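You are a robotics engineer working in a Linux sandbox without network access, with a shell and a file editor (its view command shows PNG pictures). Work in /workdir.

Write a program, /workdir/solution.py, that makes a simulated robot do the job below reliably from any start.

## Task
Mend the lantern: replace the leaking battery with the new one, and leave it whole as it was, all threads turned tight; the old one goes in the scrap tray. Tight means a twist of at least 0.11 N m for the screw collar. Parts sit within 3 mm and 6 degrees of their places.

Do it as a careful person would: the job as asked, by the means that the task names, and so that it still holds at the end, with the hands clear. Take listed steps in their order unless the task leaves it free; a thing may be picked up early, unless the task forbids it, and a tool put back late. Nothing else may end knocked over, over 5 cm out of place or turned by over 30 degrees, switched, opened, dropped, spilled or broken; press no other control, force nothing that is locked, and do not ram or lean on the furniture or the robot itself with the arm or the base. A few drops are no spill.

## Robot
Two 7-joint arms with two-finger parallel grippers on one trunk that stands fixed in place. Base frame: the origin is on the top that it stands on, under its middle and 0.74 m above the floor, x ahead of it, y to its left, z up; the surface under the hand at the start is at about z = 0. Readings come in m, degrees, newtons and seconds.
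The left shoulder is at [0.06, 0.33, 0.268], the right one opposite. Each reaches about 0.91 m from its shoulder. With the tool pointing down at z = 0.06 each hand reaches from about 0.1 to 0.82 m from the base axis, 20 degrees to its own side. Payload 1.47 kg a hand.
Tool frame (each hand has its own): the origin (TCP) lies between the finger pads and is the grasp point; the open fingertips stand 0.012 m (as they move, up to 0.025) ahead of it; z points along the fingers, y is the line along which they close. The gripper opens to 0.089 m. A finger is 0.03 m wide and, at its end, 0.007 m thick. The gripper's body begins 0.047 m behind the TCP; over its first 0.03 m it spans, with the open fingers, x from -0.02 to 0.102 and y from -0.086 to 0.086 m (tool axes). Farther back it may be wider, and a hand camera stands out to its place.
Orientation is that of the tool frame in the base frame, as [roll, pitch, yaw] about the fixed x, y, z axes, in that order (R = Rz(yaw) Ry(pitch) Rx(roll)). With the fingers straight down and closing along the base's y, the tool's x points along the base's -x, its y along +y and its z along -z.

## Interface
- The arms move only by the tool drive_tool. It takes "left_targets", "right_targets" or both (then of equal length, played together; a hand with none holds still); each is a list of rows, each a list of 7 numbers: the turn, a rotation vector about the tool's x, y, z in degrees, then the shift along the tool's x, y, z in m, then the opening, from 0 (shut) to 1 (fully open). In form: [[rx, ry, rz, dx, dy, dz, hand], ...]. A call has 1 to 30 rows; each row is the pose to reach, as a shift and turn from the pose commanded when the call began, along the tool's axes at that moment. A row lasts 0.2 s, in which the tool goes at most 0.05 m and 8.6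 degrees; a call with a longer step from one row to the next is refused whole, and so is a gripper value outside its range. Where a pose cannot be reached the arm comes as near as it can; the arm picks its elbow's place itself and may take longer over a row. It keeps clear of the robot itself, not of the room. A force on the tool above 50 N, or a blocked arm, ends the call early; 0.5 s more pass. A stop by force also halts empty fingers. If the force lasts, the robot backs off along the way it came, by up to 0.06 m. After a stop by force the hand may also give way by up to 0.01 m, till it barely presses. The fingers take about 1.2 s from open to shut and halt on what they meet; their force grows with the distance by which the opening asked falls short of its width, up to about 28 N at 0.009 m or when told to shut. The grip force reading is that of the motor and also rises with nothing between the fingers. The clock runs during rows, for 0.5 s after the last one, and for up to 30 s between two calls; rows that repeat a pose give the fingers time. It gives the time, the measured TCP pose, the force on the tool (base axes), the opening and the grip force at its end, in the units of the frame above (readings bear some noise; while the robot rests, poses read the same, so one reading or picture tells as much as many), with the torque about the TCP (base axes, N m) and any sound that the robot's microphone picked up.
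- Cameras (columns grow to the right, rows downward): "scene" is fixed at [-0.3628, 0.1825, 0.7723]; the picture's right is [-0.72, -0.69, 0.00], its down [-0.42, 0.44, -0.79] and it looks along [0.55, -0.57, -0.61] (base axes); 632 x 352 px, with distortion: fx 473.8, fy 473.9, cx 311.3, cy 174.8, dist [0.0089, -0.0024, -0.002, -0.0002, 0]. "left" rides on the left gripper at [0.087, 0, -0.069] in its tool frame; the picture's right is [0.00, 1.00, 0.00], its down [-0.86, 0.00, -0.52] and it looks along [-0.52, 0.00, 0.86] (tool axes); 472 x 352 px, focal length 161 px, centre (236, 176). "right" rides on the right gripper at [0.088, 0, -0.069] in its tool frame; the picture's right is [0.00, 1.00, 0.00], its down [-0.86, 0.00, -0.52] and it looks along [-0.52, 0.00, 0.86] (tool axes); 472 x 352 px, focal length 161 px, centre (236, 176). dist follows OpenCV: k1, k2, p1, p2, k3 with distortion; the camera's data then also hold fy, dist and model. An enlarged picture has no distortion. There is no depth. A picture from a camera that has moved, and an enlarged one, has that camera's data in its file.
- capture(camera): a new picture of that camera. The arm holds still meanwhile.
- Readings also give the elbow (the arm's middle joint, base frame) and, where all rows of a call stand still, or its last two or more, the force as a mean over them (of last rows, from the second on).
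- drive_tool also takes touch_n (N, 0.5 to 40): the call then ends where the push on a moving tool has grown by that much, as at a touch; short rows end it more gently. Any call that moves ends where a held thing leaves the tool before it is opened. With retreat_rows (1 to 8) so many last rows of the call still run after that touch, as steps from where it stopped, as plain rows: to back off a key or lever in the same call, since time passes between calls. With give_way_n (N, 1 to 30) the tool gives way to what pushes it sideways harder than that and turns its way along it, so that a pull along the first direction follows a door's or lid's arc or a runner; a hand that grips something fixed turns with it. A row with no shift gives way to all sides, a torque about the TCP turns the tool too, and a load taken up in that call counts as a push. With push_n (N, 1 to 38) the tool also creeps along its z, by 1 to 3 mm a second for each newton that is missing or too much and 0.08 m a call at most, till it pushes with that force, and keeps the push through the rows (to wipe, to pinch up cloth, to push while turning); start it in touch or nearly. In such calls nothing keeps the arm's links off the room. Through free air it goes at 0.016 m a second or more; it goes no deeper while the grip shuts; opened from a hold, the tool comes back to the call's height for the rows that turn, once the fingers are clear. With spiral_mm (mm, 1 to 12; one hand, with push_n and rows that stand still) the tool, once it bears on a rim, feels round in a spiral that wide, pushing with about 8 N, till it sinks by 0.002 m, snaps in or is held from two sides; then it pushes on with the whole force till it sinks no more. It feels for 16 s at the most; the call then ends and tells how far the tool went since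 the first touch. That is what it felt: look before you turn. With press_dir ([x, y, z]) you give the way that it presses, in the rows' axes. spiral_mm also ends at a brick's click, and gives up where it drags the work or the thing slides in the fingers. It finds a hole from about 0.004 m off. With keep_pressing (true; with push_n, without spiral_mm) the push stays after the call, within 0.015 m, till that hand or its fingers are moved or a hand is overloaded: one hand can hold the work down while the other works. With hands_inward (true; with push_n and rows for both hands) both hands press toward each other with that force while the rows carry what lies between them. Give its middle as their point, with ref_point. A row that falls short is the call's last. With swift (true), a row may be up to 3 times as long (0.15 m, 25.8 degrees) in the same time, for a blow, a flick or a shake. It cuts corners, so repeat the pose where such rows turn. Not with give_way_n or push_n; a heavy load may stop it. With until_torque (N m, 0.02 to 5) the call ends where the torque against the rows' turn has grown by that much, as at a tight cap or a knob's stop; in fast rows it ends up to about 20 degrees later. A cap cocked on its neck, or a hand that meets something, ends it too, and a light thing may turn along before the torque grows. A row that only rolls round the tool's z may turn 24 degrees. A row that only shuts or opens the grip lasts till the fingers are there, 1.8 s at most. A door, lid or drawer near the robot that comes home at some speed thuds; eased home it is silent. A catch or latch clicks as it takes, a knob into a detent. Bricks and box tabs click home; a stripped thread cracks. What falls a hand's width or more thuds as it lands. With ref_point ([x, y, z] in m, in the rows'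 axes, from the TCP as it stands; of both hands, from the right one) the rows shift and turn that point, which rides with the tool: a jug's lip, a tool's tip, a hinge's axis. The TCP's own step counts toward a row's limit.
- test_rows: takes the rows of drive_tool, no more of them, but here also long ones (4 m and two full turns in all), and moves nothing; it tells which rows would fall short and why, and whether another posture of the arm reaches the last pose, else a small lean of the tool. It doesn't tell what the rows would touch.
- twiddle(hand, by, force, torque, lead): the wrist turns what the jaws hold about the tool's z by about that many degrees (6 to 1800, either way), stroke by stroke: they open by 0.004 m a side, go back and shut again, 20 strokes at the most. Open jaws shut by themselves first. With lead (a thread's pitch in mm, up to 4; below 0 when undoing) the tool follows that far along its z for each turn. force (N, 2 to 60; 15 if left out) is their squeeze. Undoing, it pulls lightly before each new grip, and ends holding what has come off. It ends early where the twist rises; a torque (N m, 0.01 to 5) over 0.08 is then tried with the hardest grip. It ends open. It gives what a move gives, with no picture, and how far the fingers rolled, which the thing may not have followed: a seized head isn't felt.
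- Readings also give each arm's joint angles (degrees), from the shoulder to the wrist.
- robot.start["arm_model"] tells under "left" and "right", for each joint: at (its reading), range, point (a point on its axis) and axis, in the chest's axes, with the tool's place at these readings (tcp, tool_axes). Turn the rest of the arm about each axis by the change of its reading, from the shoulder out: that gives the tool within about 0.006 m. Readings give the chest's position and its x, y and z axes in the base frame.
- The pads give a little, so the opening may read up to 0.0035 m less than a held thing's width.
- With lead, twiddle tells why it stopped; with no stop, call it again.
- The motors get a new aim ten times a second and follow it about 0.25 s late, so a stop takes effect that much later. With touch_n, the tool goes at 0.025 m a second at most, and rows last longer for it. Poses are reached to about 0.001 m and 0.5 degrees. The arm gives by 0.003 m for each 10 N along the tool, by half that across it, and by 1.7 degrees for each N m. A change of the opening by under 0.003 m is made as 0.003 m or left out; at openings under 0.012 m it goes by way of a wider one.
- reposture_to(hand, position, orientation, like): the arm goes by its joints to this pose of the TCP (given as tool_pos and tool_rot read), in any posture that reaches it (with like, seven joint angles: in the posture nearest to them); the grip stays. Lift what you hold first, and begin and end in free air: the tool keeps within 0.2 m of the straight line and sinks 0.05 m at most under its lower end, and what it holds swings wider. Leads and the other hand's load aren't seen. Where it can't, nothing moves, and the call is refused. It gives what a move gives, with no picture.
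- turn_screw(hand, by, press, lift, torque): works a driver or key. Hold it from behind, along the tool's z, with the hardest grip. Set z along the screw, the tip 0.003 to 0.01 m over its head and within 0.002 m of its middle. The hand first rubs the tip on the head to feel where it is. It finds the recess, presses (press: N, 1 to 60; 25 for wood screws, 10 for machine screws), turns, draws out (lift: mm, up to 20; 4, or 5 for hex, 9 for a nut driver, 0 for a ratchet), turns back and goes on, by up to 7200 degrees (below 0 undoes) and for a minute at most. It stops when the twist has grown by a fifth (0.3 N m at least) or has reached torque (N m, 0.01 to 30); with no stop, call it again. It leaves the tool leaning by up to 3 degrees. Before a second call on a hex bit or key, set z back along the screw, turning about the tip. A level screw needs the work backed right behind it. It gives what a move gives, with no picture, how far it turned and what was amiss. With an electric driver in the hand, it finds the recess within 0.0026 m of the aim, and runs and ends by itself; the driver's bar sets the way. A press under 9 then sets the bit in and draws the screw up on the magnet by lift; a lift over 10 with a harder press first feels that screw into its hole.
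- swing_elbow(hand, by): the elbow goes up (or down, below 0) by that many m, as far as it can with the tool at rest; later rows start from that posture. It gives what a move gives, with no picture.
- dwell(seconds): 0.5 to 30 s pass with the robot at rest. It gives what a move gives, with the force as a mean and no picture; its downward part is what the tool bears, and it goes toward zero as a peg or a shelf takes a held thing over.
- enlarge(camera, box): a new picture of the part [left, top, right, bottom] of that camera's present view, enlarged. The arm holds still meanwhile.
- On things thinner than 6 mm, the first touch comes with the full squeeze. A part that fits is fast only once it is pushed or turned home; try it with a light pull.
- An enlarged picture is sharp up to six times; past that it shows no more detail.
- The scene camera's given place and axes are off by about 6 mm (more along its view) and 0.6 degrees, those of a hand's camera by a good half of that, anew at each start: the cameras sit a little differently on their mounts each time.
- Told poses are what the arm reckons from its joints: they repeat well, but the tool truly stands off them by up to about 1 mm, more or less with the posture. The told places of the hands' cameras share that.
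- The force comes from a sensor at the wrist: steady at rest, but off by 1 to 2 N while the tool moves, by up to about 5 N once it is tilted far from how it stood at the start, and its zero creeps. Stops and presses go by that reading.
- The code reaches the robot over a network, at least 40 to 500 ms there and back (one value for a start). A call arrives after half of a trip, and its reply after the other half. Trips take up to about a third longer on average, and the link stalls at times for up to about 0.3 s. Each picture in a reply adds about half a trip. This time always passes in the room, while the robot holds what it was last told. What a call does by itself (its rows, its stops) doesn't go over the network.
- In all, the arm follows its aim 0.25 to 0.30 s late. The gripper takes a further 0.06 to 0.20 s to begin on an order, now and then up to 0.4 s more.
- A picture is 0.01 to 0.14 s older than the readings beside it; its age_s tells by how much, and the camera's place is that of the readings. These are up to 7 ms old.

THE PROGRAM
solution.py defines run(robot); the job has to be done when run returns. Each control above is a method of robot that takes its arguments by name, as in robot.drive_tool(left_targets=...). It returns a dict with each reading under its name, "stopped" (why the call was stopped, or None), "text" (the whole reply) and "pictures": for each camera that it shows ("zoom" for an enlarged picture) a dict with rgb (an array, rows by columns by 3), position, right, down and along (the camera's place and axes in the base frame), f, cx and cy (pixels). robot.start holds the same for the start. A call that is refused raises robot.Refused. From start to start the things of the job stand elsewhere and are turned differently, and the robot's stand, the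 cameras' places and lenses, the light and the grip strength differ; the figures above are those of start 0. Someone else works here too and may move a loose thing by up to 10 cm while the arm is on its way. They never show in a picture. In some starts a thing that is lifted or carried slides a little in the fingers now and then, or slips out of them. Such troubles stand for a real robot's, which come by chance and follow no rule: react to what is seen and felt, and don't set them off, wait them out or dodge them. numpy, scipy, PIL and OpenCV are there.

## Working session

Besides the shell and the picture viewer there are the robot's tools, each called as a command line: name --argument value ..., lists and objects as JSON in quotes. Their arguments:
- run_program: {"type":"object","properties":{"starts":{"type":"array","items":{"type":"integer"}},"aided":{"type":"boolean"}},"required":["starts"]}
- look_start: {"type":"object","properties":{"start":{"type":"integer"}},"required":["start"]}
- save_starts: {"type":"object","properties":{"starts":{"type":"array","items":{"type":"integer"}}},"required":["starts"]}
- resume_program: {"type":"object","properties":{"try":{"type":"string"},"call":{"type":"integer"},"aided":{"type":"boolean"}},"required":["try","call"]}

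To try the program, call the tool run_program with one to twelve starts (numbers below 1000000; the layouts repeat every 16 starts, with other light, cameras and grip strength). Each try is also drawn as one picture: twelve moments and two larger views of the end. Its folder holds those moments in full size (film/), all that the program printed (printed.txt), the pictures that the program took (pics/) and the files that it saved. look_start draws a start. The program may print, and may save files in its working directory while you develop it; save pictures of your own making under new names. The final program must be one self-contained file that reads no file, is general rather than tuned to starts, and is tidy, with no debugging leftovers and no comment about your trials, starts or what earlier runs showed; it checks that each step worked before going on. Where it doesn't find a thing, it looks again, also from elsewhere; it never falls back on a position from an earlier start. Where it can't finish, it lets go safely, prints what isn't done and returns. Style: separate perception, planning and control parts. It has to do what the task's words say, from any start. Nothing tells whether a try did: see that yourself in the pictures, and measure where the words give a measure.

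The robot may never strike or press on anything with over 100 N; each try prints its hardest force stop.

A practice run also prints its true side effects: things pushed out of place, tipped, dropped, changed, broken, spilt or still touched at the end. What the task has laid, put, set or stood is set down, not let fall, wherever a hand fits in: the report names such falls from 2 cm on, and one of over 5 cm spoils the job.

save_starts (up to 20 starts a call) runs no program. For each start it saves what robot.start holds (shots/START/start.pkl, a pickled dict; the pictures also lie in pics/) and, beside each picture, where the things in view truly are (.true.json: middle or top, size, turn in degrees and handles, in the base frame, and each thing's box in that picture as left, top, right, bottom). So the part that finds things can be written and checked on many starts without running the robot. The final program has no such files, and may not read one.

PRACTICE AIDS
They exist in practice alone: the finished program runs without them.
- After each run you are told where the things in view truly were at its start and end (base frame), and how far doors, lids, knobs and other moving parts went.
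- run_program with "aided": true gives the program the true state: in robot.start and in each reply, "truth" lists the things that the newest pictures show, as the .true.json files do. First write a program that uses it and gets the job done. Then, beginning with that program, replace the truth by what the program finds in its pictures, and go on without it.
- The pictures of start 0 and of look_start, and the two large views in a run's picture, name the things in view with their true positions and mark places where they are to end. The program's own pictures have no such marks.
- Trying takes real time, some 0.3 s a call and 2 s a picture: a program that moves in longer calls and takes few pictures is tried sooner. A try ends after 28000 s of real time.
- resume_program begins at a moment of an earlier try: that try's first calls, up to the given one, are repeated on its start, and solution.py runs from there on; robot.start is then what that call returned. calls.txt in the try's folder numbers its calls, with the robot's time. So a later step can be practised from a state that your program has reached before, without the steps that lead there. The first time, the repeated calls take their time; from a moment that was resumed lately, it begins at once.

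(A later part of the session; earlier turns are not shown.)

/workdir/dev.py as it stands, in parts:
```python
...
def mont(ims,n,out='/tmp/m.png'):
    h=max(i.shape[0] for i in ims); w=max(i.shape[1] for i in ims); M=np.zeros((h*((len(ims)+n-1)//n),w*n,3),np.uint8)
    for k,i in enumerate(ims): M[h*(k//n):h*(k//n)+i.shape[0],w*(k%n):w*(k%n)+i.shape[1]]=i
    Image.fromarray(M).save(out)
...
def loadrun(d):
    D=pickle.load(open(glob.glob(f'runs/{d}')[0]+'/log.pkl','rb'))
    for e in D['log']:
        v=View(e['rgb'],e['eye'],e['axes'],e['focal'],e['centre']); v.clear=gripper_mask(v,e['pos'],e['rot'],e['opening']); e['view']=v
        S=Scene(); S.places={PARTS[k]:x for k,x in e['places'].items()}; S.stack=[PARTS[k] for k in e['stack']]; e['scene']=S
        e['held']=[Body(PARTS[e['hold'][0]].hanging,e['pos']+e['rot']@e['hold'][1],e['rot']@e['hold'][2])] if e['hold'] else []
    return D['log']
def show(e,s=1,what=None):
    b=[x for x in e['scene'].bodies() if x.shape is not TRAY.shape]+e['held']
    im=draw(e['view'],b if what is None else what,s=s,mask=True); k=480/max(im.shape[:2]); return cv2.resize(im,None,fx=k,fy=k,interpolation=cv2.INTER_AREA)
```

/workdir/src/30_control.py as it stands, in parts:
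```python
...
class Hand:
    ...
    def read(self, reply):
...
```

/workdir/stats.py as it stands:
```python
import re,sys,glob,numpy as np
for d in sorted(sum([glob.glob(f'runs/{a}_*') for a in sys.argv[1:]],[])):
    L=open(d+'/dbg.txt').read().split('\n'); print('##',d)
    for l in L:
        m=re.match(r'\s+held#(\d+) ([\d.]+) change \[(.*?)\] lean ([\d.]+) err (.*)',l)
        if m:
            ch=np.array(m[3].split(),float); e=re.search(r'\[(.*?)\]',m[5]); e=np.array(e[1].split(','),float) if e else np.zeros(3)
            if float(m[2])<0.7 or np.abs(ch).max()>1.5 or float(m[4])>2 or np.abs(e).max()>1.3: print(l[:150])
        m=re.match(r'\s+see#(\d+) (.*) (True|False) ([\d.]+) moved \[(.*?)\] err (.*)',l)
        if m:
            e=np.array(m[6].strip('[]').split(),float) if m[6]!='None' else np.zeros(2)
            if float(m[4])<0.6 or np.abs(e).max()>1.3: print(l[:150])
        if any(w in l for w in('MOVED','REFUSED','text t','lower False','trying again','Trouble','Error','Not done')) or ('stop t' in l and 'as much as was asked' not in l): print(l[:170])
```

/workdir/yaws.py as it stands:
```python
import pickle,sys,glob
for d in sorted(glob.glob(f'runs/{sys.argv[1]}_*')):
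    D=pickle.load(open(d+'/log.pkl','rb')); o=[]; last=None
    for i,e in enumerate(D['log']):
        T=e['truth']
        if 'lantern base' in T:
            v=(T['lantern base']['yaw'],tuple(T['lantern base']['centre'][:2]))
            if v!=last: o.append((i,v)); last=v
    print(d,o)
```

run_program --starts '[32,36,41,42,43,44,45,46,47,49,50,51]' --aided true

```text
start 32: the program ran to its end; ended at 846 s after 417 calls; force stops 0; side effects: none; picture: runs/018_start32/film.png
truly, at the start (base frame, m): lantern base middle [0.295, -0.372, 0.026], turned -124.0 degrees; new battery middle [0.159, -0.344, 0.031], turned 20.0 degrees; lamp unit middle [0.295, -0.372, 0.082], turned -124.0 degrees; reflector middle [0.295, -0.372, 0.081], turned -124.0 degrees; lantern globe middle [0.295, -0.372, 0.094], turned -124.0 degrees; screw collar middle [0.295, -0.372, 0.057], turned -124.0 degrees; lantern hood middle [0.295, -0.372, 0.134], turned -124.0 degrees; scrap tray top [0.012, -0.524, 0.004], turned 75.0 degrees; lantern leaflet middle [0.495, -0.44, 0.133], turned -89.0 degrees; peg tub middle [0.265, -0.21, 0.02], turned -86.0 degrees; teal t-shirt middle [0.177, 0.13, 0.022], its own corners (two of the hem, then the upper outer ends) [[0.126, 0.107, 0.003], [0.181, 0.136, 0.002], [0.209, 0.068, 0.001], [0.133, 0.245, 0.002]], the middle of its top edge [0.222, 0.165, 0.002], 22% lying open
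truly, at the end (base frame, m): lantern base middle [0.295, -0.371, 0.026], turned -130.0 degrees; lamp unit middle [0.295, -0.371, 0.082], turned -132.0 degrees; reflector middle [0.294, -0.371, 0.081], turned -132.0 degrees; lantern globe middle [0.294, -0.371, 0.094], turned -132.0 degrees; screw collar middle [0.295, -0.371, 0.057], turned 145.0 degrees; lantern hood middle [0.294, -0.371, 0.134], turned -132.0 degrees; leaking battery middle [0.012, -0.522, 0.035], turned 145.0 degrees; scrap tray top [0.012, -0.524, 0.004], turned 75.0 degrees; lantern leaflet middle [0.495, -0.44, 0.133], turned -89.0 degrees; peg tub middle [0.265, -0.21, 0.02], turned -86.0 degrees; teal t-shirt middle [0.177, 0.13, 0.022], its own corners (two of the hem, then the upper outer ends) [[0.126, 0.107, 0.003], [0.181, 0.136, 0.002], [0.209, 0.068, 0.001], [0.133, 0.245, 0.002]], the middle of its top edge [0.222, 0.165, 0.002], 22% lying open
[] [417]

start 36: the program ran to its end; ended at 757 s after 399 calls; force stops 0; side effects: none; picture: runs/018_start36/film.png
truly, at the start (base frame, m): lantern base middle [0.204, -0.385, 0.026], turned -74.0 degrees; new battery middle [0.245, -0.546, 0.031], turned -164.0 degrees; lamp unit middle [0.204, -0.385, 0.082], turned -74.0 degrees; reflector middle [0.204, -0.385, 0.081], turned -74.0 degrees; lantern globe middle [0.204, -0.385, 0.094], turned -74.0 degrees; screw collar middle [0.204, -0.385, 0.057], turned -74.0 degrees; lantern hood middle [0.204, -0.385, 0.134], turned -74.0 degrees; scrap tray top [0.065, -0.619, 0.004], turned -177.0 degrees; torch box middle [0.045, -0.77, 0.019], turned -2.0 degrees; cell box middle [0.18, -0.77, 0.012], turned 5.0 degrees; scrap tray middle [0.065, -0.619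, 0.015], turned -177.0 degrees; candle box middle [0.05, -0.86, 0.015], turned 2.0 degrees; peg tub middle [0.265, -0.21, 0.02], turned -86.0 degrees; night lamp box middle [0.19, -0.86, 0.02], turned -4.0 degrees; lantern leaflet middle [0.438, -0.376, 0.133], turned -87.0 degrees; teal t-shirt middle [0.177, 0.13, 0.022], its own corners (two of the hem, then the upper outer ends) [[0.126, 0.107, 0.003], [0.181, 0.136, 0.002], [0.209, 0.068, 0.001], [0.133, 0.245, 0.002]], the middle of its top edge [0.222, 0.165, 0.002], 22% lying open
truly, at the end (base frame, m): lantern base middle [0.204, -0.385, 0.026], turned -81.0 degrees; lamp unit middle [0.204, -0.385, 0.082], turned -79.0 degrees; seal ring middle [0.203, -0.384, 0.059], turned -79.0 degrees; reflector middle [0.203, -0.385, 0.081], turned -78.0 degrees; lantern globe middle [0.204, -0.385, 0.094], turned -67.0 degrees; screw collar middle [0.204, -0.385, 0.057], turned 29.0 degrees; lantern hood middle [0.204, -0.385, 0.134], turned -67.0 degrees; leaking battery middle [0.065, -0.614, 0.035], turned -142.0 degrees; scrap tray top [0.065, -0.619, 0.004], turned -177.0 degrees; lantern leaflet middle [0.438, -0.376, 0.133], turned -87.0 degrees; peg tub middle [0.265, -0.21, 0.02], turned -86.0 degrees; teal t-shirt middle [0.177, 0.13, 0.022], its own corners (two of the hem, then the upper outer ends) [[0.126, 0.107, 0.003], [0.181, 0.136, 0.002], [0.209, 0.068, 0.001], [0.133, 0.245, 0.002]], the middle of its top edge [0.222, 0.165, 0.002], 22% lying open
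truly, parts that move: brown carton left wall turns from 90 (shut) to 0 (open) degrees: 2 at the start, 2 to 2 on the way, 2 at the end; brown carton left bottom flap turns from 90 (shut) to 0 (open) degrees: 0 at the start, 0 to 0 on the way, 0 at the end
[] [399]

start 41: the program ran to its end; ended at 883 s after 380 calls; force stops 0; side effects: none; picture: runs/018_start41/film.png
truly, at the start (base frame, m): lantern base middle [0.278, -0.442, 0.026], turned -118.0 degrees; new battery middle [0.055, -0.597, 0.031], turned 52.0 degrees; lamp unit middle [0.278, -0.442, 0.082], turned -118.0 degrees; reflector middle [0.278, -0.442, 0.081], turned -118.0 degrees; lantern globe middle [0.278, -0.442, 0.094], turned -118.0 degrees; screw collar middle [0.278, -0.442, 0.057], turned -118.0 degrees; lantern hood middle [0.278, -0.442, 0.134], turned -118.0 degrees; scrap tray top [0.053, -0.472, 0.004], turned -166.0 degrees; torch box middle [0.045, -0.77, 0.019], turned -2.0 degrees; cell box middle [0.18, -0.77, 0.012], turned 5.0 degrees; candle box middle [0.05, -0.86, 0.015], turned 2.0 degrees; night lamp box middle [0.19, -0.86, 0.02], turned -4.0 degrees; peg tub middle [0.265, -0.21, 0.02], turned -86.0 degrees; scrap tray middle [0.053, -0.472, 0.015], turned -166.0 degrees; adaptor box middle [0.295, -0.89, 0.02], turned -86.0 degrees; teal t-shirt middle [0.177, 0.13, 0.022], its own corners (two of the hem, then the upper outer ends) [[0.126, 0.107, 0.003], [0.181, 0.136, 0.002], [0.209, 0.068, 0.001], [0.133, 0.245, 0.002]], the middle of its top edge [0.222, 0.165, 0.002], 22% lying open
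truly, at the end (base frame, m): lantern base middle [0.278, -0.44, 0.026], turned -126.0 degrees; lamp unit middle [0.278, -0.44, 0.082], turned -131.0 degrees; reflector middle [0.278, -0.44, 0.081], turned -126.0 degrees; lantern globe middle [0.278, -0.439, 0.094], turned -126.0 degrees; screw collar middle [0.278, -0.44, 0.057], turned 6.0 degrees; lantern hood middle [0.278, -0.439, 0.134], turned -126.0 degrees; leaking battery middle [0.055, -0.471, 0.035], turned 161.0 degrees; scrap tray top [0.053, -0.472, 0.004], turned -165.0 degrees; lantern leaflet middle [0.472, -0.442, 0.133], turned -86.0 degrees; peg tub middle [0.265, -0.21, 0.02], turned -86.0 degrees; teal t-shirt middle [0.177, 0.13, 0.022], its own corners (two of the hem, then the upper outer ends) [[0.126, 0.107, 0.003], [0.181, 0.136, 0.002], [0.209, 0.068, 0.001], [0.133, 0.245, 0.002]], the middle of its top edge [0.222, 0.165, 0.002], 22% lying open
truly, parts that move: brown carton left wall turns from 90 (shut) to 0 (open) degrees: 2 at the start, 2 to 2 on the way, 2 at the end; brown carton left bottom flap turns from 90 (shut) to 0 (open) degrees: 0 at the start, 0 to 0 on the way, 0 at the end
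[] [380]

start 42: the program ran to its end; ended at 727 s after 370 calls; force stops 0; side effects: none; picture: runs/018_start42/film.png
truly, at the start (base frame, m): lantern base middle [0.25, -0.432, 0.026], turned -102.0 degrees; new battery middle [-0.031, -0.517, 0.031], turned -90.0 degrees; lamp unit middle [0.25, -0.432, 0.082], turned -102.0 degrees; reflector middle [0.25, -0.432, 0.081], turned -102.0 degrees; lantern globe middle [0.25, -0.432, 0.094], turned -102.0 degrees; screw collar middle [0.25, -0.432, 0.057], turned -102.0 degrees; lantern hood middle [0.25, -0.432, 0.134], turned -102.0 degrees; scrap tray top [0.104, -0.577, 0.004], turned -37.0 degrees; torch box middle [0.045, -0.77, 0.019], turned -2.0 degrees; cell box middle [0.18, -0.77, 0.012], turned 5.0 degrees; candle box middle [0.05, -0.86, 0.015], turned 2.0 degrees; scrap tray middle [0.104, -0.577, 0.015], turned -37.0 degrees; night lamp box middle [0.19, -0.86, 0.02], turned -4.0 degrees; adaptor box middle [0.295, -0.89, 0.02], turned -86.0 degrees; brown carton left wall middle [0.11, -1.03, 0.008], turned to 2.0 degrees (shut 90.0, open 0.0); brown carton left bottom flap middle [0.025, -1.03, 0.008], turned to 0.0 degrees (shut 90.0, open 0.0)
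truly, at the end (base frame, m): lantern base middle [0.249, -0.433, 0.026], turned -111.0 degrees; lamp unit middle [0.249, -0.433, 0.082], turned -128.0 degrees; seal ring middle [0.248, -0.433, 0.059], turned -128.0 degrees; reflector middle [0.248, -0.433, 0.081], turned -128.0 degrees; lantern globe middle [0.248, -0.433, 0.094], turned -111.0 degrees; screw collar middle [0.249, -0.433, 0.057], turned -25.0 degrees; lantern hood middle [0.248, -0.433, 0.134], turned -111.0 degrees; leaking battery middle [0.106, -0.576, 0.035], turned -157.0 degrees; scrap tray top [0.104, -0.577, 0.004], turned -37.0 degrees; lantern leaflet middle [0.435, -0.371, 0.133], turned -92.0 degrees; peg tub middle [0.265, -0.21, 0.02], turned -86.0 degrees; teal t-shirt middle [0.177, 0.13, 0.022], its own corners (two of the hem, then the upper outer ends) [[0.126, 0.107, 0.003], [0.181, 0.136, 0.002], [0.209, 0.068, 0.001], [0.133, 0.245, 0.002]], the middle of its top edge [0.222, 0.165, 0.002], 22% lying open
truly, parts that move: brown carton left wall turns from 90 (shut) to 0 (open) degrees: 2 at the start, 2 to 2 on the way, 2 at the end; brown carton left bottom flap turns from 90 (shut) to 0 (open) degrees: 0 at the start, 0 to 0 on the way, 0 at the end
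[] [370]

start 43: the program ran to its end; ended at 761 s after 368 calls; force stops 0; side effects: none; picture: runs/018_start43/film.png
truly, at the start (base frame, m): lantern base middle [0.054, 0.497, 0.026], turned 41.0 degrees; new battery middle [0.175, 0.465, 0.031], turned 31.0 degrees; lamp unit middle [0.054, 0.497, 0.082], turned 41.0 degrees; reflector middle [0.054, 0.497, 0.081], turned 41.0 degrees; lantern globe middle [0.054, 0.497, 0.094], turned 41.0 degrees; screw collar middle [0.054, 0.497, 0.057], turned 41.0 degrees; lantern hood middle [0.054, 0.497, 0.134], turned 41.0 degrees; scrap tray top [0.299, 0.395, 0.004], turned 109.0 degrees; adaptor box middle [0.055, 0.84, 0.02], turned 94.0 degrees; cell box middle [0.17, 0.72, 0.012], turned -175.0 degrees; night lamp box middle [0.16, 0.81, 0.02], turned 176.0 degrees; clothes peg middle [0.315, 0.05, 0.008], turned 160.0 degrees; torch box middle [0.305, 0.72, 0.019], turned 178.0 degrees; carton leaflet middle [-0.154, 0.93, 0.133], turned 90.0 degrees; clothes peg middle [0.215, 0.06, 0.008], turned -158.0 degrees; candle box middle [0.3, 0.81, 0.015], turned -178.0 degrees
truly, at the end (base frame, m): lantern base middle [0.054, 0.498, 0.026], turned 31.0 degrees; new battery middle [0.054, 0.498, 0.039], turned 63.0 degrees; lamp unit middle [0.054, 0.497, 0.082], turned 32.0 degrees; seal ring middle [0.053, 0.497, 0.059], turned 32.0 degrees; reflector middle [0.054, 0.497, 0.081], turned 32.0 degrees; lantern globe middle [0.053, 0.497, 0.094], turned 31.0 degrees; screw collar middle [0.054, 0.498, 0.057], turned 113.0 degrees; lantern hood middle [0.053, 0.497, 0.134], turned 31.0 degrees; leaking battery middle [0.293, 0.393, 0.035], turned -35.0 degrees; scrap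 tray top [0.299, 0.395, 0.004], turned 109.0 degrees; scrap tray middle [0.299, 0.395, 0.015], turned 109.0 degrees; teal t-shirt middle [0.173, -0.18, 0.022], its own corners (two of the hem, then the upper outer ends) [[0.223, -0.157, 0.003], [0.169, -0.186, 0.002], [0.141, -0.118, 0.001], [0.217, -0.295, 0.002]], the middle of its top edge [0.128, -0.215, 0.002], 22% lying open; clothes peg middle [0.315, 0.05, 0.008], turned 160.0 degrees
truly, parts that move: brown carton left top flap turns from 90 (shut) to 0 (open) degrees: 0 at the start, 0 to 0 on the way, 0 at the end; brown carton front top flap turns from 90 (shut) to 0 (open) degrees: 0 at the start, 0 to 0 on the way, 0 at the end
[] [368]

start 44: the program ran to its end; ended at 850 s after 392 calls; force stops 0; side effects: none; picture: runs/018_start44/film.png
truly, at the start (base frame, m): lantern base middle [0.258, -0.384, 0.026], turned -153.0 degrees; new battery middle [0.091, -0.605, 0.031], turned 107.0 degrees; lamp unit middle [0.258, -0.384, 0.082], turned -153.0 degrees; reflector middle [0.258, -0.384, 0.081], turned -153.0 degrees; lantern globe middle [0.258, -0.384, 0.094], turned -153.0 degrees; screw collar middle [0.258, -0.384, 0.057], turned -153.0 degrees; lantern hood middle [0.258, -0.384, 0.134], turned -153.0 degrees; scrap tray top [0.024, -0.464, 0.004], turned -121.0 degrees; lantern leaflet middle [0.481, -0.432, 0.133], turned -95.0 degrees; peg tub middle [0.265, -0.21, 0.02], turned -86.0 degrees
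truly, at the end (base frame, m): lantern base middle [0.258, -0.382, 0.026], turned -162.0 degrees; lamp unit middle [0.258, -0.381, 0.082], turned -164.0 degrees; reflector middle [0.258, -0.382, 0.081], turned -162.0 degrees; lantern globe middle [0.258, -0.382, 0.094], turned -164.0 degrees; screw collar middle [0.258, -0.382, 0.057], turned -157.0 degrees; lantern hood middle [0.258, -0.382, 0.134], turned -164.0 degrees; leaking battery middle [0.026, -0.46, 0.035], turned 119.0 degrees; scrap tray top [0.024, -0.464, 0.004], turned -121.0 degrees; lantern leaflet middle [0.481, -0.432, 0.133], turned -95.0 degrees; peg tub middle [0.265, -0.21, 0.02], turned -86.0 degrees; teal t-shirt middle [0.177, 0.13, 0.022], its own corners (two of the hem, then the upper outer ends) [[0.126, 0.107, 0.003], [0.181, 0.136, 0.002], [0.209, 0.068, 0.001], [0.133, 0.245, 0.002]], the middle of its top edge [0.222, 0.165, 0.002], 22% lying open
[] [392]

start 45: the program ran to its end; ended at 851 s after 383 calls; force stops 0; side effects: none; picture: runs/018_start45/film.png
truly, at the start (base frame, m): lantern base middle [0.082, -0.5, 0.026], turned -150.0 degrees; new battery middle [0.062, -0.621, 0.031], turned -26.0 degrees; lamp unit middle [0.082, -0.5, 0.082], turned -150.0 degrees; reflector middle [0.082, -0.5, 0.081], turned -150.0 degrees; lantern globe middle [0.082, -0.5, 0.094], turned -150.0 degrees; screw collar middle [0.082, -0.5, 0.057], turned -150.0 degrees; lantern hood middle [0.082, -0.5, 0.134], turned -150.0 degrees; scrap tray top [0.243, -0.426, 0.004], turned -44.0 degrees; torch box middle [0.045, -0.77, 0.019], turned -2.0 degrees; cell box middle [0.18, -0.77, 0.012], turned 5.0 degrees; candle box middle [0.05, -0.86, 0.015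], turned 2.0 degrees; night lamp box middle [0.19, -0.86, 0.02], turned -4.0 degrees; peg tub middle [0.265, -0.21, 0.02], turned -86.0 degrees; adaptor box middle [0.295, -0.89, 0.02], turned -86.0 degrees; clothes peg middle [0.135, -0.11, 0.008], turned 22.0 degrees; brown carton left wall middle [0.11, -1.03, 0.008], turned to 2.0 degrees (shut 90.0, open 0.0)
truly, at the end (base frame, m): lantern base middle [0.08, -0.5, 0.026], turned -158.0 degrees; lamp unit middle [0.08, -0.5, 0.082], turned -157.0 degrees; seal ring middle [0.08, -0.499, 0.059], turned -157.0 degrees; reflector middle [0.08, -0.499, 0.081], turned -157.0 degrees; lantern globe middle [0.08, -0.499, 0.094], turned -158.0 degrees; screw collar middle [0.08, -0.5, 0.057], turned 175.0 degrees; lantern hood middle [0.08, -0.499, 0.134], turned -158.0 degrees; leaking battery middle [0.24, -0.424, 0.035], turned -92.0 degrees; scrap tray top [0.243, -0.426, 0.004], turned -44.0 degrees; lantern leaflet middle [0.486, -0.436, 0.133], turned -98.0 degrees; peg tub middle [0.265, -0.21, 0.02], turned -86.0 degrees; scrap tray middle [0.243, -0.426, 0.015], turned -44.0 degrees; teal t-shirt middle [0.177, 0.13, 0.022], its own corners (two of the hem, then the upper outer ends) [[0.126, 0.107, 0.003], [0.181, 0.136, 0.002], [0.209, 0.068, 0.001], [0.133, 0.245, 0.002]], the middle of its top edge [0.222, 0.165, 0.002], 22% lying open
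truly, parts that move: brown carton left wall turns from 90 (shut) to 0 (open) degrees: 2 at the start, 2 to 2 on the way, 2 at the end; brown carton left bottom flap turns from 90 (shut) to 0 (open) degrees: 0 at the start, 0 to 0 on the way, 0 at the end; brown carton left top flap turns from 90 (shut) to 0 (open) degrees: 0 at the start, 0 to 0 on the way, 0 at the end
[] [383]

start 46: the program ran to its end; ended at 683 s after 354 calls; force stops 0; side effects: none; picture: runs/018_start46/film.png
truly, at the start (base frame, m): lantern base middle [0.2, 0.38, 0.026], turned 97.0 degrees; new battery middle [0.342, 0.463, 0.031], turned -178.0 degrees; lamp unit middle [0.2, 0.38, 0.082], turned 97.0 degrees; reflector middle [0.2, 0.38, 0.081], turned 97.0 degrees; lantern globe middle [0.2, 0.38, 0.094], turned 97.0 degrees; screw collar middle [0.2, 0.38, 0.057], turned 97.0 degrees; lantern hood middle [0.2, 0.38, 0.134], turned 97.0 degrees; scrap tray top [0.267, 0.602, 0.004], turned 167.0 degrees; clothes peg middle [0.315, 0.05, 0.008], turned 160.0 degrees; adaptor box middle [0.055, 0.84, 0.02], turned 94.0 degrees; night lamp box middle [0.16, 0.81, 0.02], turned 176.0 degrees; cell box middle [0.17, 0.72, 0.012], turned -175.0 degrees; clothes peg middle [0.215, 0.06, 0.008], turned -158.0 degrees; carton leaflet middle [-0.154, 0.93, 0.133], turned 90.0 degrees; torch box middle [0.305, 0.72, 0.019], turned 178.0 degrees; candle box middle [0.3, 0.81, 0.015], turned -178.0 degrees
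truly, at the end (base frame, m): lantern base middle [0.199, 0.379, 0.026], turned 90.0 degrees; new battery middle [0.2, 0.38, 0.039], turned 169.0 degrees; lamp unit middle [0.199, 0.379, 0.082], turned 90.0 degrees; seal ring middle [0.199, 0.379, 0.059], turned 90.0 degrees; reflector middle [0.199, 0.379, 0.081], turned 90.0 degrees; lantern globe middle [0.199, 0.379, 0.094], turned 90.0 degrees; screw collar middle [0.199, 0.379, 0.057], turned 180.0 degrees; lantern hood middle [0.199, 0.379, 0.134], turned 90.0 degrees; leaking battery middle [0.265, 0.599, 0.035], turned 130.0 degrees; scrap tray top [0.267, 0.602, 0.004], turned 167.0 degrees; teal t-shirt middle [0.173, -0.18, 0.022], its own corners (two of the hem, then the upper outer ends) [[0.223, -0.157, 0.003], [0.169, -0.186, 0.002], [0.141, -0.118, 0.001], [0.217, -0.295, 0.002]], the middle of its top edge [0.128, -0.215, 0.002], 22% lying open; clothes peg middle [0.315, 0.05, 0.008], turned 160.0 degrees
truly, parts that move: brown carton left top flap turns from 90 (shut) to 0 (open) degrees: 0 at the start, 0 to 0 on the way, 0 at the end
[] [354]

start 47: the program ran to its end; ended at 721 s after 363 calls; force stops 0; side effects: none; picture: runs/018_start47/film.png
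truly, at the start (base frame, m): lantern base middle [0.261, -0.494, 0.026], turned -18.0 degrees; new battery middle [0.098, -0.619, 0.031], turned 67.0 degrees; lamp unit middle [0.261, -0.494, 0.082], turned -18.0 degrees; reflector middle [0.261, -0.494, 0.081], turned -18.0 degrees; lantern globe middle [0.261, -0.494, 0.094], turned -18.0 degrees; screw collar middle [0.261, -0.494, 0.057], turned -18.0 degrees; lantern hood middle [0.261, -0.494, 0.134], turned -18.0 degrees; scrap tray top [0.085, -0.48, 0.004], turned 127.0 degrees; torch box middle [0.045, -0.77, 0.019], turned -2.0 degrees; cell box middle [0.18, -0.77, 0.012], turned 5.0 degrees; candle box middle [0.05, -0.86, 0.015], turned 2.0 degrees; night lamp box middle [0.19, -0.86, 0.02], turned -4.0 degrees; peg tub middle [0.265, -0.21, 0.02], turned -86.0 degrees; scrap tray middle [0.085, -0.48, 0.015], turned 127.0 degrees; adaptor box middle [0.295, -0.89, 0.02], turned -86.0 degrees; teal t-shirt middle [0.177, 0.13, 0.022], its own corners (two of the hem, then the upper outer ends) [[0.126, 0.107, 0.003], [0.181, 0.136, 0.002], [0.209, 0.068, 0.001], [0.133, 0.245, 0.002]], the middle of its top edge [0.222, 0.165, 0.002], 22% lying open
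truly, at the end (base frame, m): lantern base middle [0.261, -0.495, 0.026], turned -22.0 degrees; lamp unit middle [0.261, -0.495, 0.082], turned -23.0 degrees; seal ring middle [0.261, -0.495, 0.059], turned -23.0 degrees; reflector middle [0.262, -0.495, 0.081], turned -22.0 degrees; lantern globe middle [0.262, -0.495, 0.094], turned -22.0 degrees; screw collar middle [0.261, -0.495, 0.057], turned 63.0 degrees; lantern hood middle [0.262, -0.495, 0.134], turned -22.0 degrees; leaking battery middle [0.082, -0.476, 0.035], turned -56.0 degrees; scrap tray top [0.085, -0.48, 0.004], turned 127.0 degrees; lantern leaflet middle [0.492, -0.382, 0.133], turned -82.0 degrees; peg tub middle [0.265, -0.21, 0.02], turned -86.0 degrees; teal t-shirt middle [0.177, 0.13, 0.022], its own corners (two of the hem, then the upper outer ends) [[0.126, 0.107, 0.003], [0.181, 0.136, 0.002], [0.209, 0.068, 0.001], [0.133, 0.245, 0.002]], the middle of its top edge [0.222, 0.165, 0.002], 22% lying open
truly, parts that move: brown carton left wall turns from 90 (shut) to 0 (open) degrees: 2 at the start, 2 to 2 on the way, 2 at the end; brown carton left bottom flap turns from 90 (shut) to 0 (open) degrees: 0 at the start, 0 to 0 on the way, 0 at the end
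[] [363]

start 49: the program ran to its end; ended at 733 s after 367 calls; force stops 0; side effects: none; picture: runs/018_start49/film.png
truly, at the start (base frame, m): lantern base middle [0.203, -0.407, 0.026], turned -134.0 degrees; new battery middle [0.063, -0.495, 0.031], turned 86.0 degrees; lamp unit middle [0.203, -0.407, 0.082], turned -134.0 degrees; reflector middle [0.203, -0.407, 0.081], turned -134.0 degrees; lantern globe middle [0.203, -0.407, 0.094], turned -134.0 degrees; screw collar middle [0.203, -0.407, 0.057], turned -134.0 degrees; lantern hood middle [0.203, -0.407, 0.134], turned -134.0 degrees; scrap tray top [0.18, -0.573, 0.004], turned -125.0 degrees; torch box middle [0.045, -0.77, 0.019], turned -2.0 degrees; cell box middle [0.18, -0.77, 0.012], turned 5.0 degrees; candle box middle [0.05, -0.86, 0.015], turned 2.0 degrees; night lamp box middle [0.19, -0.86, 0.02], turned -4.0 degrees; scrap tray middle [0.18, -0.573, 0.015], turned -125.0 degrees; lantern leaflet middle [0.48, -0.353, 0.133], turned -87.0 degrees; adaptor box middle [0.295, -0.89, 0.02], turned -86.0 degrees; peg tub middle [0.265, -0.21, 0.02], turned -86.0 degrees
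truly, at the end (base frame, m): lantern base middle [0.203, -0.407, 0.026], turned -142.0 degrees; lamp unit middle [0.203, -0.407, 0.082], turned -141.0 degrees; seal ring middle [0.203, -0.406, 0.059], turned -145.0 degrees; reflector middle [0.203, -0.407, 0.081], turned -142.0 degrees; lantern globe middle [0.203, -0.407, 0.094], turned -142.0 degrees; screw collar middle [0.203, -0.407, 0.057], turned -71.0 degrees; lantern hood middle [0.203, -0.407, 0.134], turned -142.0 degrees; leaking battery middle [0.176, -0.57, 0.035], turned -171.0 degrees; scrap tray top [0.18, -0.573, 0.004], turned -125.0 degrees; lantern leaflet middle [0.48, -0.353, 0.133], turned -87.0 degrees; peg tub middle [0.265, -0.21, 0.02], turned -86.0 degrees; teal t-shirt middle [0.177, 0.13, 0.022], its own corners (two of the hem, then the upper outer ends) [[0.126, 0.107, 0.003], [0.181, 0.136, 0.002], [0.209, 0.068, 0.001], [0.133, 0.245, 0.002]], the middle of its top edge [0.222, 0.165, 0.002], 22% lying open
truly, parts that move: brown carton left wall turns from 90 (shut) to 0 (open) degrees: 2 at the start, 2 to 2 on the way, 2 at the end; brown carton left bottom flap turns from 90 (shut) to 0 (open) degrees: 0 at the start, 0 to 0 on the way, 0 at the end
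[] [367]

start 50: the program ran to its end; ended at 592 s after 243 calls; force stops 0; side effects: none; picture: runs/018_start50/film.png
truly, at the start (base frame, m): lantern base middle [0.298, 0.323, 0.026], turned 129.0 degrees; new battery middle [0.149, 0.561, 0.031], turned -179.0 degrees; reflector middle [0.298, 0.323, 0.081], turned 129.0 degrees; lantern globe middle [0.298, 0.323, 0.094], turned 129.0 degrees; screw collar middle [0.298, 0.323, 0.057], turned 129.0 degrees; lantern hood middle [0.298, 0.323, 0.134], turned 129.0 degrees; scrap tray top [0.163, 0.465, 0.004], turned -171.0 degrees; clothes peg middle [0.315, 0.05, 0.008], turned 160.0 degrees; clothes peg middle [0.215, 0.06, 0.008], turned -158.0 degrees; scrap tray middle [0.163, 0.465, 0.015], turned -171.0 degrees; teal t-shirt middle [0.173, -0.18, 0.022], its own corners (two of the hem, then the upper outer ends) [[0.223, -0.157, 0.003], [0.169, -0.186, 0.002], [0.141, -0.118, 0.001], [0.217, -0.295, 0.002]], the middle of its top edge [0.128, -0.215, 0.002], 22% lying open; torch box middle [0.305, 0.72, 0.019], turned 178.0 degrees
truly, at the end (base frame, m): lantern base middle [0.297, 0.323, 0.026], turned 130.0 degrees; new battery middle [0.149, 0.561, 0.031], turned -179.0 degrees; lamp unit middle [0.297, 0.323, 0.082], turned 130.0 degrees; seal ring middle [0.297, 0.323, 0.059], turned 130.0 degrees; reflector middle [0.297, 0.323, 0.081], turned 130.0 degrees; lantern globe middle [0.297, 0.323, 0.094], turned 130.0 degrees; screw collar middle [0.297, 0.322, 0.063], turned -87.0 degrees; lantern hood middle [0.297, 0.323, 0.134], turned 130.0 degrees; scrap tray top [0.163, 0.465, 0.004], turned -171.0 degrees; scrap tray middle [0.163, 0.465, 0.015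], turned -171.0 degrees; clothes peg middle [0.315, 0.05, 0.008], turned 160.0 degrees; clothes peg middle [0.215, 0.06, 0.008], turned -158.0 degrees; peg tub middle [0.085, 0.16, 0.02], turned 94.0 degrees; torch box middle [0.305, 0.72, 0.019], turned 178.0 degrees; teal t-shirt middle [0.173, -0.18, 0.022], its own corners (two of the hem, then the upper outer ends) [[0.223, -0.157, 0.003], [0.169, -0.186, 0.002], [0.141, -0.118, 0.001], [0.217, -0.295, 0.002]], the middle of its top edge [0.128, -0.215, 0.002], 22% lying open; cell box middle [0.17, 0.72, 0.012], turned -175.0 degrees
truly, parts that move: brown carton left top flap turns from 90 (shut) to 0 (open) degrees: 0 at the start, 0 to 0 on the way, 0 at the end
<run_path>.Trouble: the collar does not come undone
[] [243]

start 51: the program ran to its end; ended at 704 s after 355 calls; force stops 0; side effects: none; picture: runs/018_start51/film.png
truly, at the start (base frame, m): lantern base middle [0.201, 0.382, 0.026], turned 75.0 degrees; new battery middle [0.143, 0.485, 0.031], turned 149.0 degrees; lamp unit middle [0.201, 0.382, 0.082], turned 75.0 degrees; reflector middle [0.201, 0.382, 0.081], turned 75.0 degrees; lantern globe middle [0.201, 0.382, 0.094], turned 75.0 degrees; screw collar middle [0.201, 0.382, 0.057], turned 75.0 degrees; lantern hood middle [0.201, 0.382, 0.134], turned 75.0 degrees; scrap tray top [0.338, 0.544, 0.004], turned -86.0 degrees; clothes peg middle [0.315, 0.05, 0.008], turned 160.0 degrees; clothes peg middle [0.215, 0.06, 0.008], turned -158.0 degrees; adaptor box middle [0.055, 0.84, 0.02], turned 94.0 degrees; night lamp box middle [0.16, 0.81, 0.02], turned 176.0 degrees; cell box middle [0.17, 0.72, 0.012], turned -175.0 degrees; carton leaflet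 middle [-0.154, 0.93, 0.133], turned 90.0 degrees; torch box middle [0.305, 0.72, 0.019], turned 178.0 degrees; candle box middle [0.3, 0.81, 0.015], turned -178.0 degrees
truly, at the end (base frame, m): lantern base middle [0.201, 0.382, 0.026], turned 70.0 degrees; new battery middle [0.201, 0.382, 0.039], turned 102.0 degrees; lamp unit middle [0.201, 0.382, 0.082], turned 73.0 degrees; seal ring middle [0.2, 0.382, 0.059], turned 73.0 degrees; reflector middle [0.2, 0.382, 0.081], turned 73.0 degrees; lantern globe middle [0.201, 0.382, 0.094], turned 70.0 degrees; screw collar middle [0.201, 0.382, 0.057], turned 99.0 degrees; lantern hood middle [0.201, 0.382, 0.134], turned 70.0 degrees; leaking battery middle [0.336, 0.542, 0.035], turned 93.0 degrees; scrap tray top [0.338, 0.544, 0.004], turned -86.0 degrees; scrap tray middle [0.338, 0.544, 0.015], turned -86.0 degrees; teal t-shirt middle [0.173, -0.18, 0.022], its own corners (two of the hem, then the upper outer ends) [[0.223, -0.157, 0.003], [0.169, -0.186, 0.002], [0.141, -0.118, 0.001], [0.217, -0.295, 0.002]], the middle of its top edge [0.128, -0.215, 0.002], 22% lying open; clothes peg middle [0.315, 0.05, 0.008], turned 160.0 degrees
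truly, parts that move: brown carton left top flap turns from 90 (shut) to 0 (open) degrees: 0 at the start, 0 to 0 on the way, 0 at the end
[] [355]
```

```bash
cd /workdir; python stats.py 018
```

```text
## runs/018_start32
   held#48 0.34 change [ 0.1 -0.1 -0.6] lean 0.2 err (array([ 0.6, -0.1, -0.5]), 0)
   held#50 0.28 change [ 0.5 -0.3  0.1] lean 0.3 err (array([ 0.7, -0.2, -0.1]), 0)
## runs/018_start36
## runs/018_start41
## runs/018_start42
   held#41 0.94 change [-0.1 -0.  -4.4] lean 0.2 err (array([-0.1, -0.5, -0.4]), 0)
## runs/018_start43
   held#50 0.26 change [-0.   0.3  0.2] lean 0.5 err (array([-0.2, -0.3, -0.1]), 0)
## runs/018_start44
   held#20 0.37 change [ 0.8  0.4 -0.2] lean 0.3 err (array([ 0.4,  0. , -0.1]), 0)
   held#34 0.99 change [ 0.3 -0.2 -2. ] lean 0.2 err (array([-0.3,  0.3,  0.2]), 0)
   held#50 0.31 change [ 0.2 -0.3  0.2] lean 0.4 err (array([-0.2,  0.7, -0.5]), 0)
   see#53 lantern True 0.55 moved [-0.1  0.7] err [0.3 0.6]
## runs/018_start45
   held#50 0.35 change [ 0.1 -0.2 -0.3] lean 0.4 err (array([-0.6, -0.8, -0. ]), 0)
   see#53 lantern True 0.60 moved [-0.2  0.8] err [-0.7  1.8]
## runs/018_start46
## runs/018_start47
   held#20 0.24 change [ 0.1 -0.3 -0.4] lean 0.2 err (array([-0.3,  0.5, -0.9]), 0)
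   see#53 lantern True 0.59 moved [-0.4  0. ] err [ 0.5 -0.9]
## runs/018_start49
## runs/018_start50
    raise Trouble("the collar does not come undone")
<run_path>.Trouble: the collar does not come undone
## runs/018_start51
   held#24 0.97 change [-0.4  0.2 -1.7] lean 0.6 err (array([-0.2,  1.1, -0.4]), 1)
```

```bash
cd /workdir; cut -c1-900 runs/018_start50/dbg.txt | head -40; python yaws.py 018; grep -h "twist" runs/018_start{32,41,45}/dbg.txt | sed 's/.*twist/twist/' | tr '\n' ';' | cut -c1-1500
```

```text
== call 4 t=10 prepare []
   found [('lantern', array([0.296, 0.33 ])), ('new battery', array([0.15, 0.57])), ('scrap tray', array([0.162, 0.465]))]
   calib 0.84 [ 3.4  2.5 -2.9 -2.2  2.2  1.2]
== call 56 t=68 undo_collar []
   see#17 lantern True 0.80 moved [-0.1  0.1] err [-0.3 -0.1]
   sweep 65.0 -170.0 30.0 [ -51.   44.   49.  118.  -14.   98. -153.]
[129.0 [0 0] F13][129.0 [0 0] F5][129.0 [0 0] F6][129.0 [0 0] F5][129.0 [0 0] F6][129.0 [0 0] F5][129.0 [0 0] F5][129.0 [0 0] F5][129.0 [0 0] F9][129.0 [0 0] F5][129.0 [0 0] F8][129.0 [0 0] F4][129.0 [0 0] F5][129.0 [0 0] F5][129.0 [0 0] F4][129.0 [0 0] F5][129.0 [0 0] F5][129.0 [0 0] F5][129.0 [0 0] F5]   free False 1110.0
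[129.0 [0 0] F5]   free False 1170.0
[129.0 [0 0] F6]   free False 1230.0
[129.0 [0 0] F5]   free False 1290.0
[129.0 [0 0] F5]   free False 1350.0
[129.0 [0 0] F5]   free False 1410.0
[129.0 [0 0] F13]   free False 1470.0
[129.0 [0 0] F13]   free False 1530.0
[129.0 [-1  0] F9]   free False 1590.0
[129.0 [-1  0] F13]   free False 1650.0
[129.0 [-1  0] F13]   free False 1710.0
[129.0 [-1  0] F9]   free False 1770.0
[129.0 [-1  0] F9]   free False 1830.0
[129.0 [-1  0] F8]   free False 1890.0
[129.0 [0 0] F8]   free False 1950.0
[129.0 [0 0] F9]   free False 2010.0
[129.0 [0 0] F12]   free False 2070.0
[129.0 [0 0] F13]   free False 2130.0
[130.0 [0 0] F9]   free False 2190.0
[130.0 [0 0] F12]   free False 2250.0
[130.0 [-1  0] F7]   free False 2310.0
[130.0 [-1  0] F13]   free False 2370.0
[130.0 [-1  0] F8]   free False 2430.0
[130.0 [-1  0] F12]   free False 2490.0
[130.0 [-1  0] F8]   free False 2550.0
[130.0 [-1  0] F8]   free False 2610.0
[130.0 [-1  0] F8]   free False 2670.0
   leave 2670.0 0.0 [ -61.   35.   42.  126.    4.   87. -153.]
Traceback (most recent call last):
  File "solution.py", line 1488, in run
    try: _run(_Spy(robot))
         ~~~~^^^^^^^^^^^^^
  File "solution.py", line 1414, in run
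    job.persist(step, *arguments)
runs/018_start32 [(0, (-124.0, (0.295, -0.372))), (18, (-120.0, (0.295, -0.373))), (28, (-120.0, (0.294, -0.373)))]
runs/018_start36 [(0, (-74.0, (0.204, -0.385))), (52, (-74.0, (0.203, -0.386)))]
runs/018_start41 [(0, (-118.0, (0.278, -0.442))), (18, (-118.0, (0.277, -0.442)))]
runs/018_start42 [(0, (-102.0, (0.25, -0.432))), (18, (-101.0, (0.249, -0.432)))]
runs/018_start43 [(0, (41.0, (0.054, 0.497))), (18, (42.0, (0.054, 0.498)))]
runs/018_start44 [(0, (-153.0, (0.258, -0.384))), (18, (-151.0, (0.258, -0.383)))]
runs/018_start45 [(0, (-150.0, (0.082, -0.5))), (18, (-150.0, (0.08, -0.5)))]
runs/018_start46 [(0, (97.0, (0.2, 0.38))), (52, (97.0, (0.199, 0.38)))]
runs/018_start47 [(0, (-18.0, (0.261, -0.494))), (18, (-14.0, (0.262, -0.495))), (28, (-14.0, (0.261, -0.495))), (52, (-14.0, (0.261, -0.494)))]
runs/018_start49 [(0, (-134.0, (0.203, -0.407))), (18, (-135.0, (0.203, -0.407)))]
runs/018_start50 [(0, (129.0, (0.298, 0.323)))]
runs/018_start51 [(0, (75.0, (0.201, 0.382))), (18, (76.0, (0.201, 0.382)))]
twist 0.01 836.0 -120.0;twist 0.00 880.0 -120.0;twist -0.02 900.0 -120.0;twist 0.02 920.0 -120.0;twist 0.07 940.0 -120.0;twist 0.01 960.0 -120.0;twist -0.01 980.0 -120.0;twist 0.03 1000.0 -120.0;twist -0.05 1020.0 -120.0;twist -0.02 1040.0 -120.0;twist 0.04 1060.0 -120.0;twist 0.20 1080.0 -120.0;twist 0.14 1087.0 -120.0;twist 0.58 1094.0 -124.0;twist 0.69 1101.0 -130.0;twist -0.09 300.0 -117.0;twist 0.02 840.0 -117.0;twist 0.07 900.0 -117.0;twist 0.06 920.0 -117.0;twist 0.01 940.0 -117.0;twist 0.01 960.0 -117.0;twist 0.02 980.0 -117.0;twist 0.00 1000.0 -117.0;twist 0.02 1020.0 -117.0;twist 0.01 1040.0 -117.0;twist 0.02 1060.0 -117.0;twist 0.16 1080.0 -117.0;twist 0.21 1087.0 -117.0;twist 0.48 1094.0 -121.0;twist 0.47 1101.0 -126.0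;twist 0.00 840.0 -150.0;twist 0.02 900.0 -150.0;twist 0.03 920.0 -150.0;twist 0.02 940.0 -150.0;twist 0.03 960.0 -150.0;twist 0.01 980.0 -150.0;twist 0.04 1000.0 -150.0;twist 0.03 1020.0 -150.0;twist 0.01 1040.0 -150.0;twist 0.11 1060.0 -150.0;twist 0.62 1080.0 -152.0;twist 0.59 1087.0 -158.0;
```

```bash
cd /workdir && grep -h "leave" runs/018_start*/dbg.txt | sed 's/.*leave/leave/' | cut -c1-22 | tr '\n' ';'; echo; grep -h -m1 "stop t" runs/018_start32/dbg.txt; grep -B3 -A6 "held#41" runs/018_start42/dbg.txt | cut -c1-160; cat > t7.py <<'E'
exec(open('dev.py').read())
L=loadrun('018_start45'); M=loadrun('018_start42')
mont([show(L[17]),show(L[53]),show(L[29]),show(L[31]),show(M[41]),show(L[48])],3)
E
python t7.py
```

```text
leave 1350.0 0.0 [ -96;leave 1350.0 1101.0 [-;leave 1174.0 0.0 [ -92;leave 1174.0 1094.0 [ ;leave 1230.0 0.0 [ -75;leave 1230.0 1101.0 [-;leave 1170.0 0.0 [ -80;leave 1170.0 1101.0 [ ;leave 1170.0 0.0 [-40.;leave 1170.0 1101.0 [-;leave 1086.0 0.0 [ -94;leave 1086.0 1101.0 [-;leave 1410.0 0.0 [ 38.;leave 1410.0 1087.0 [ ;leave 1170.0 0.0 [ -86;leave 1170.0 1094.0 [ ;leave 1170.0 0.0 [ -88;leave 1170.0 1101.0 [-;leave 1170.0 0.0 [ -86;leave 1170.0 1094.0 [ ;leave 2670.0 0.0 [ -61;leave 1110.0 0.0 [ -63;leave 1110.0 1094.0 [ ;
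   stop t=348 drive_tool stopped in row 7 (right hand): the force on the tool changed by as much as was asked; the commanded pose now l
   plan tilt -16 bearings 60 45 height 0.120 to [ 0.249 -0.432  0.052] [ 48.  -4.   4. 139. -15.  55. -43.]
   see#39 lamp unit True 0.93 moved [-0.3  0. ] err [-0.1 -0.2]
   see#40 lamp unit True 0.93 moved [-0.   0.2] err [-0.1  0. ]
   held#41 0.94 change [-0.1 -0.  -4.4] lean 0.2 err (array([-0.1, -0.5, -0.4]), 0)
   see#42 lantern True 0.88 moved [-0.1 -0.3] err [-0.1 -0.5]
   held#43 0.94 change [0.1 0.1 0.3] lean 0.2 err (array([-0.2, -0.1, -0.7]), 0)
   see#44 lantern True 0.84 moved [0.1 0.1] err [-0.1 -0.4]
   stop t=423 drive_tool stopped in row 6 (right hand): the force on the tool changed by as much as was asked; the commanded pose now l
   lower True [ 0.1  0.9 -0.4] [-0.3 -0.2  0.4]
   see#45 lantern True 0.78 moved [0.6 0.6] err [0.5 0.2]
```

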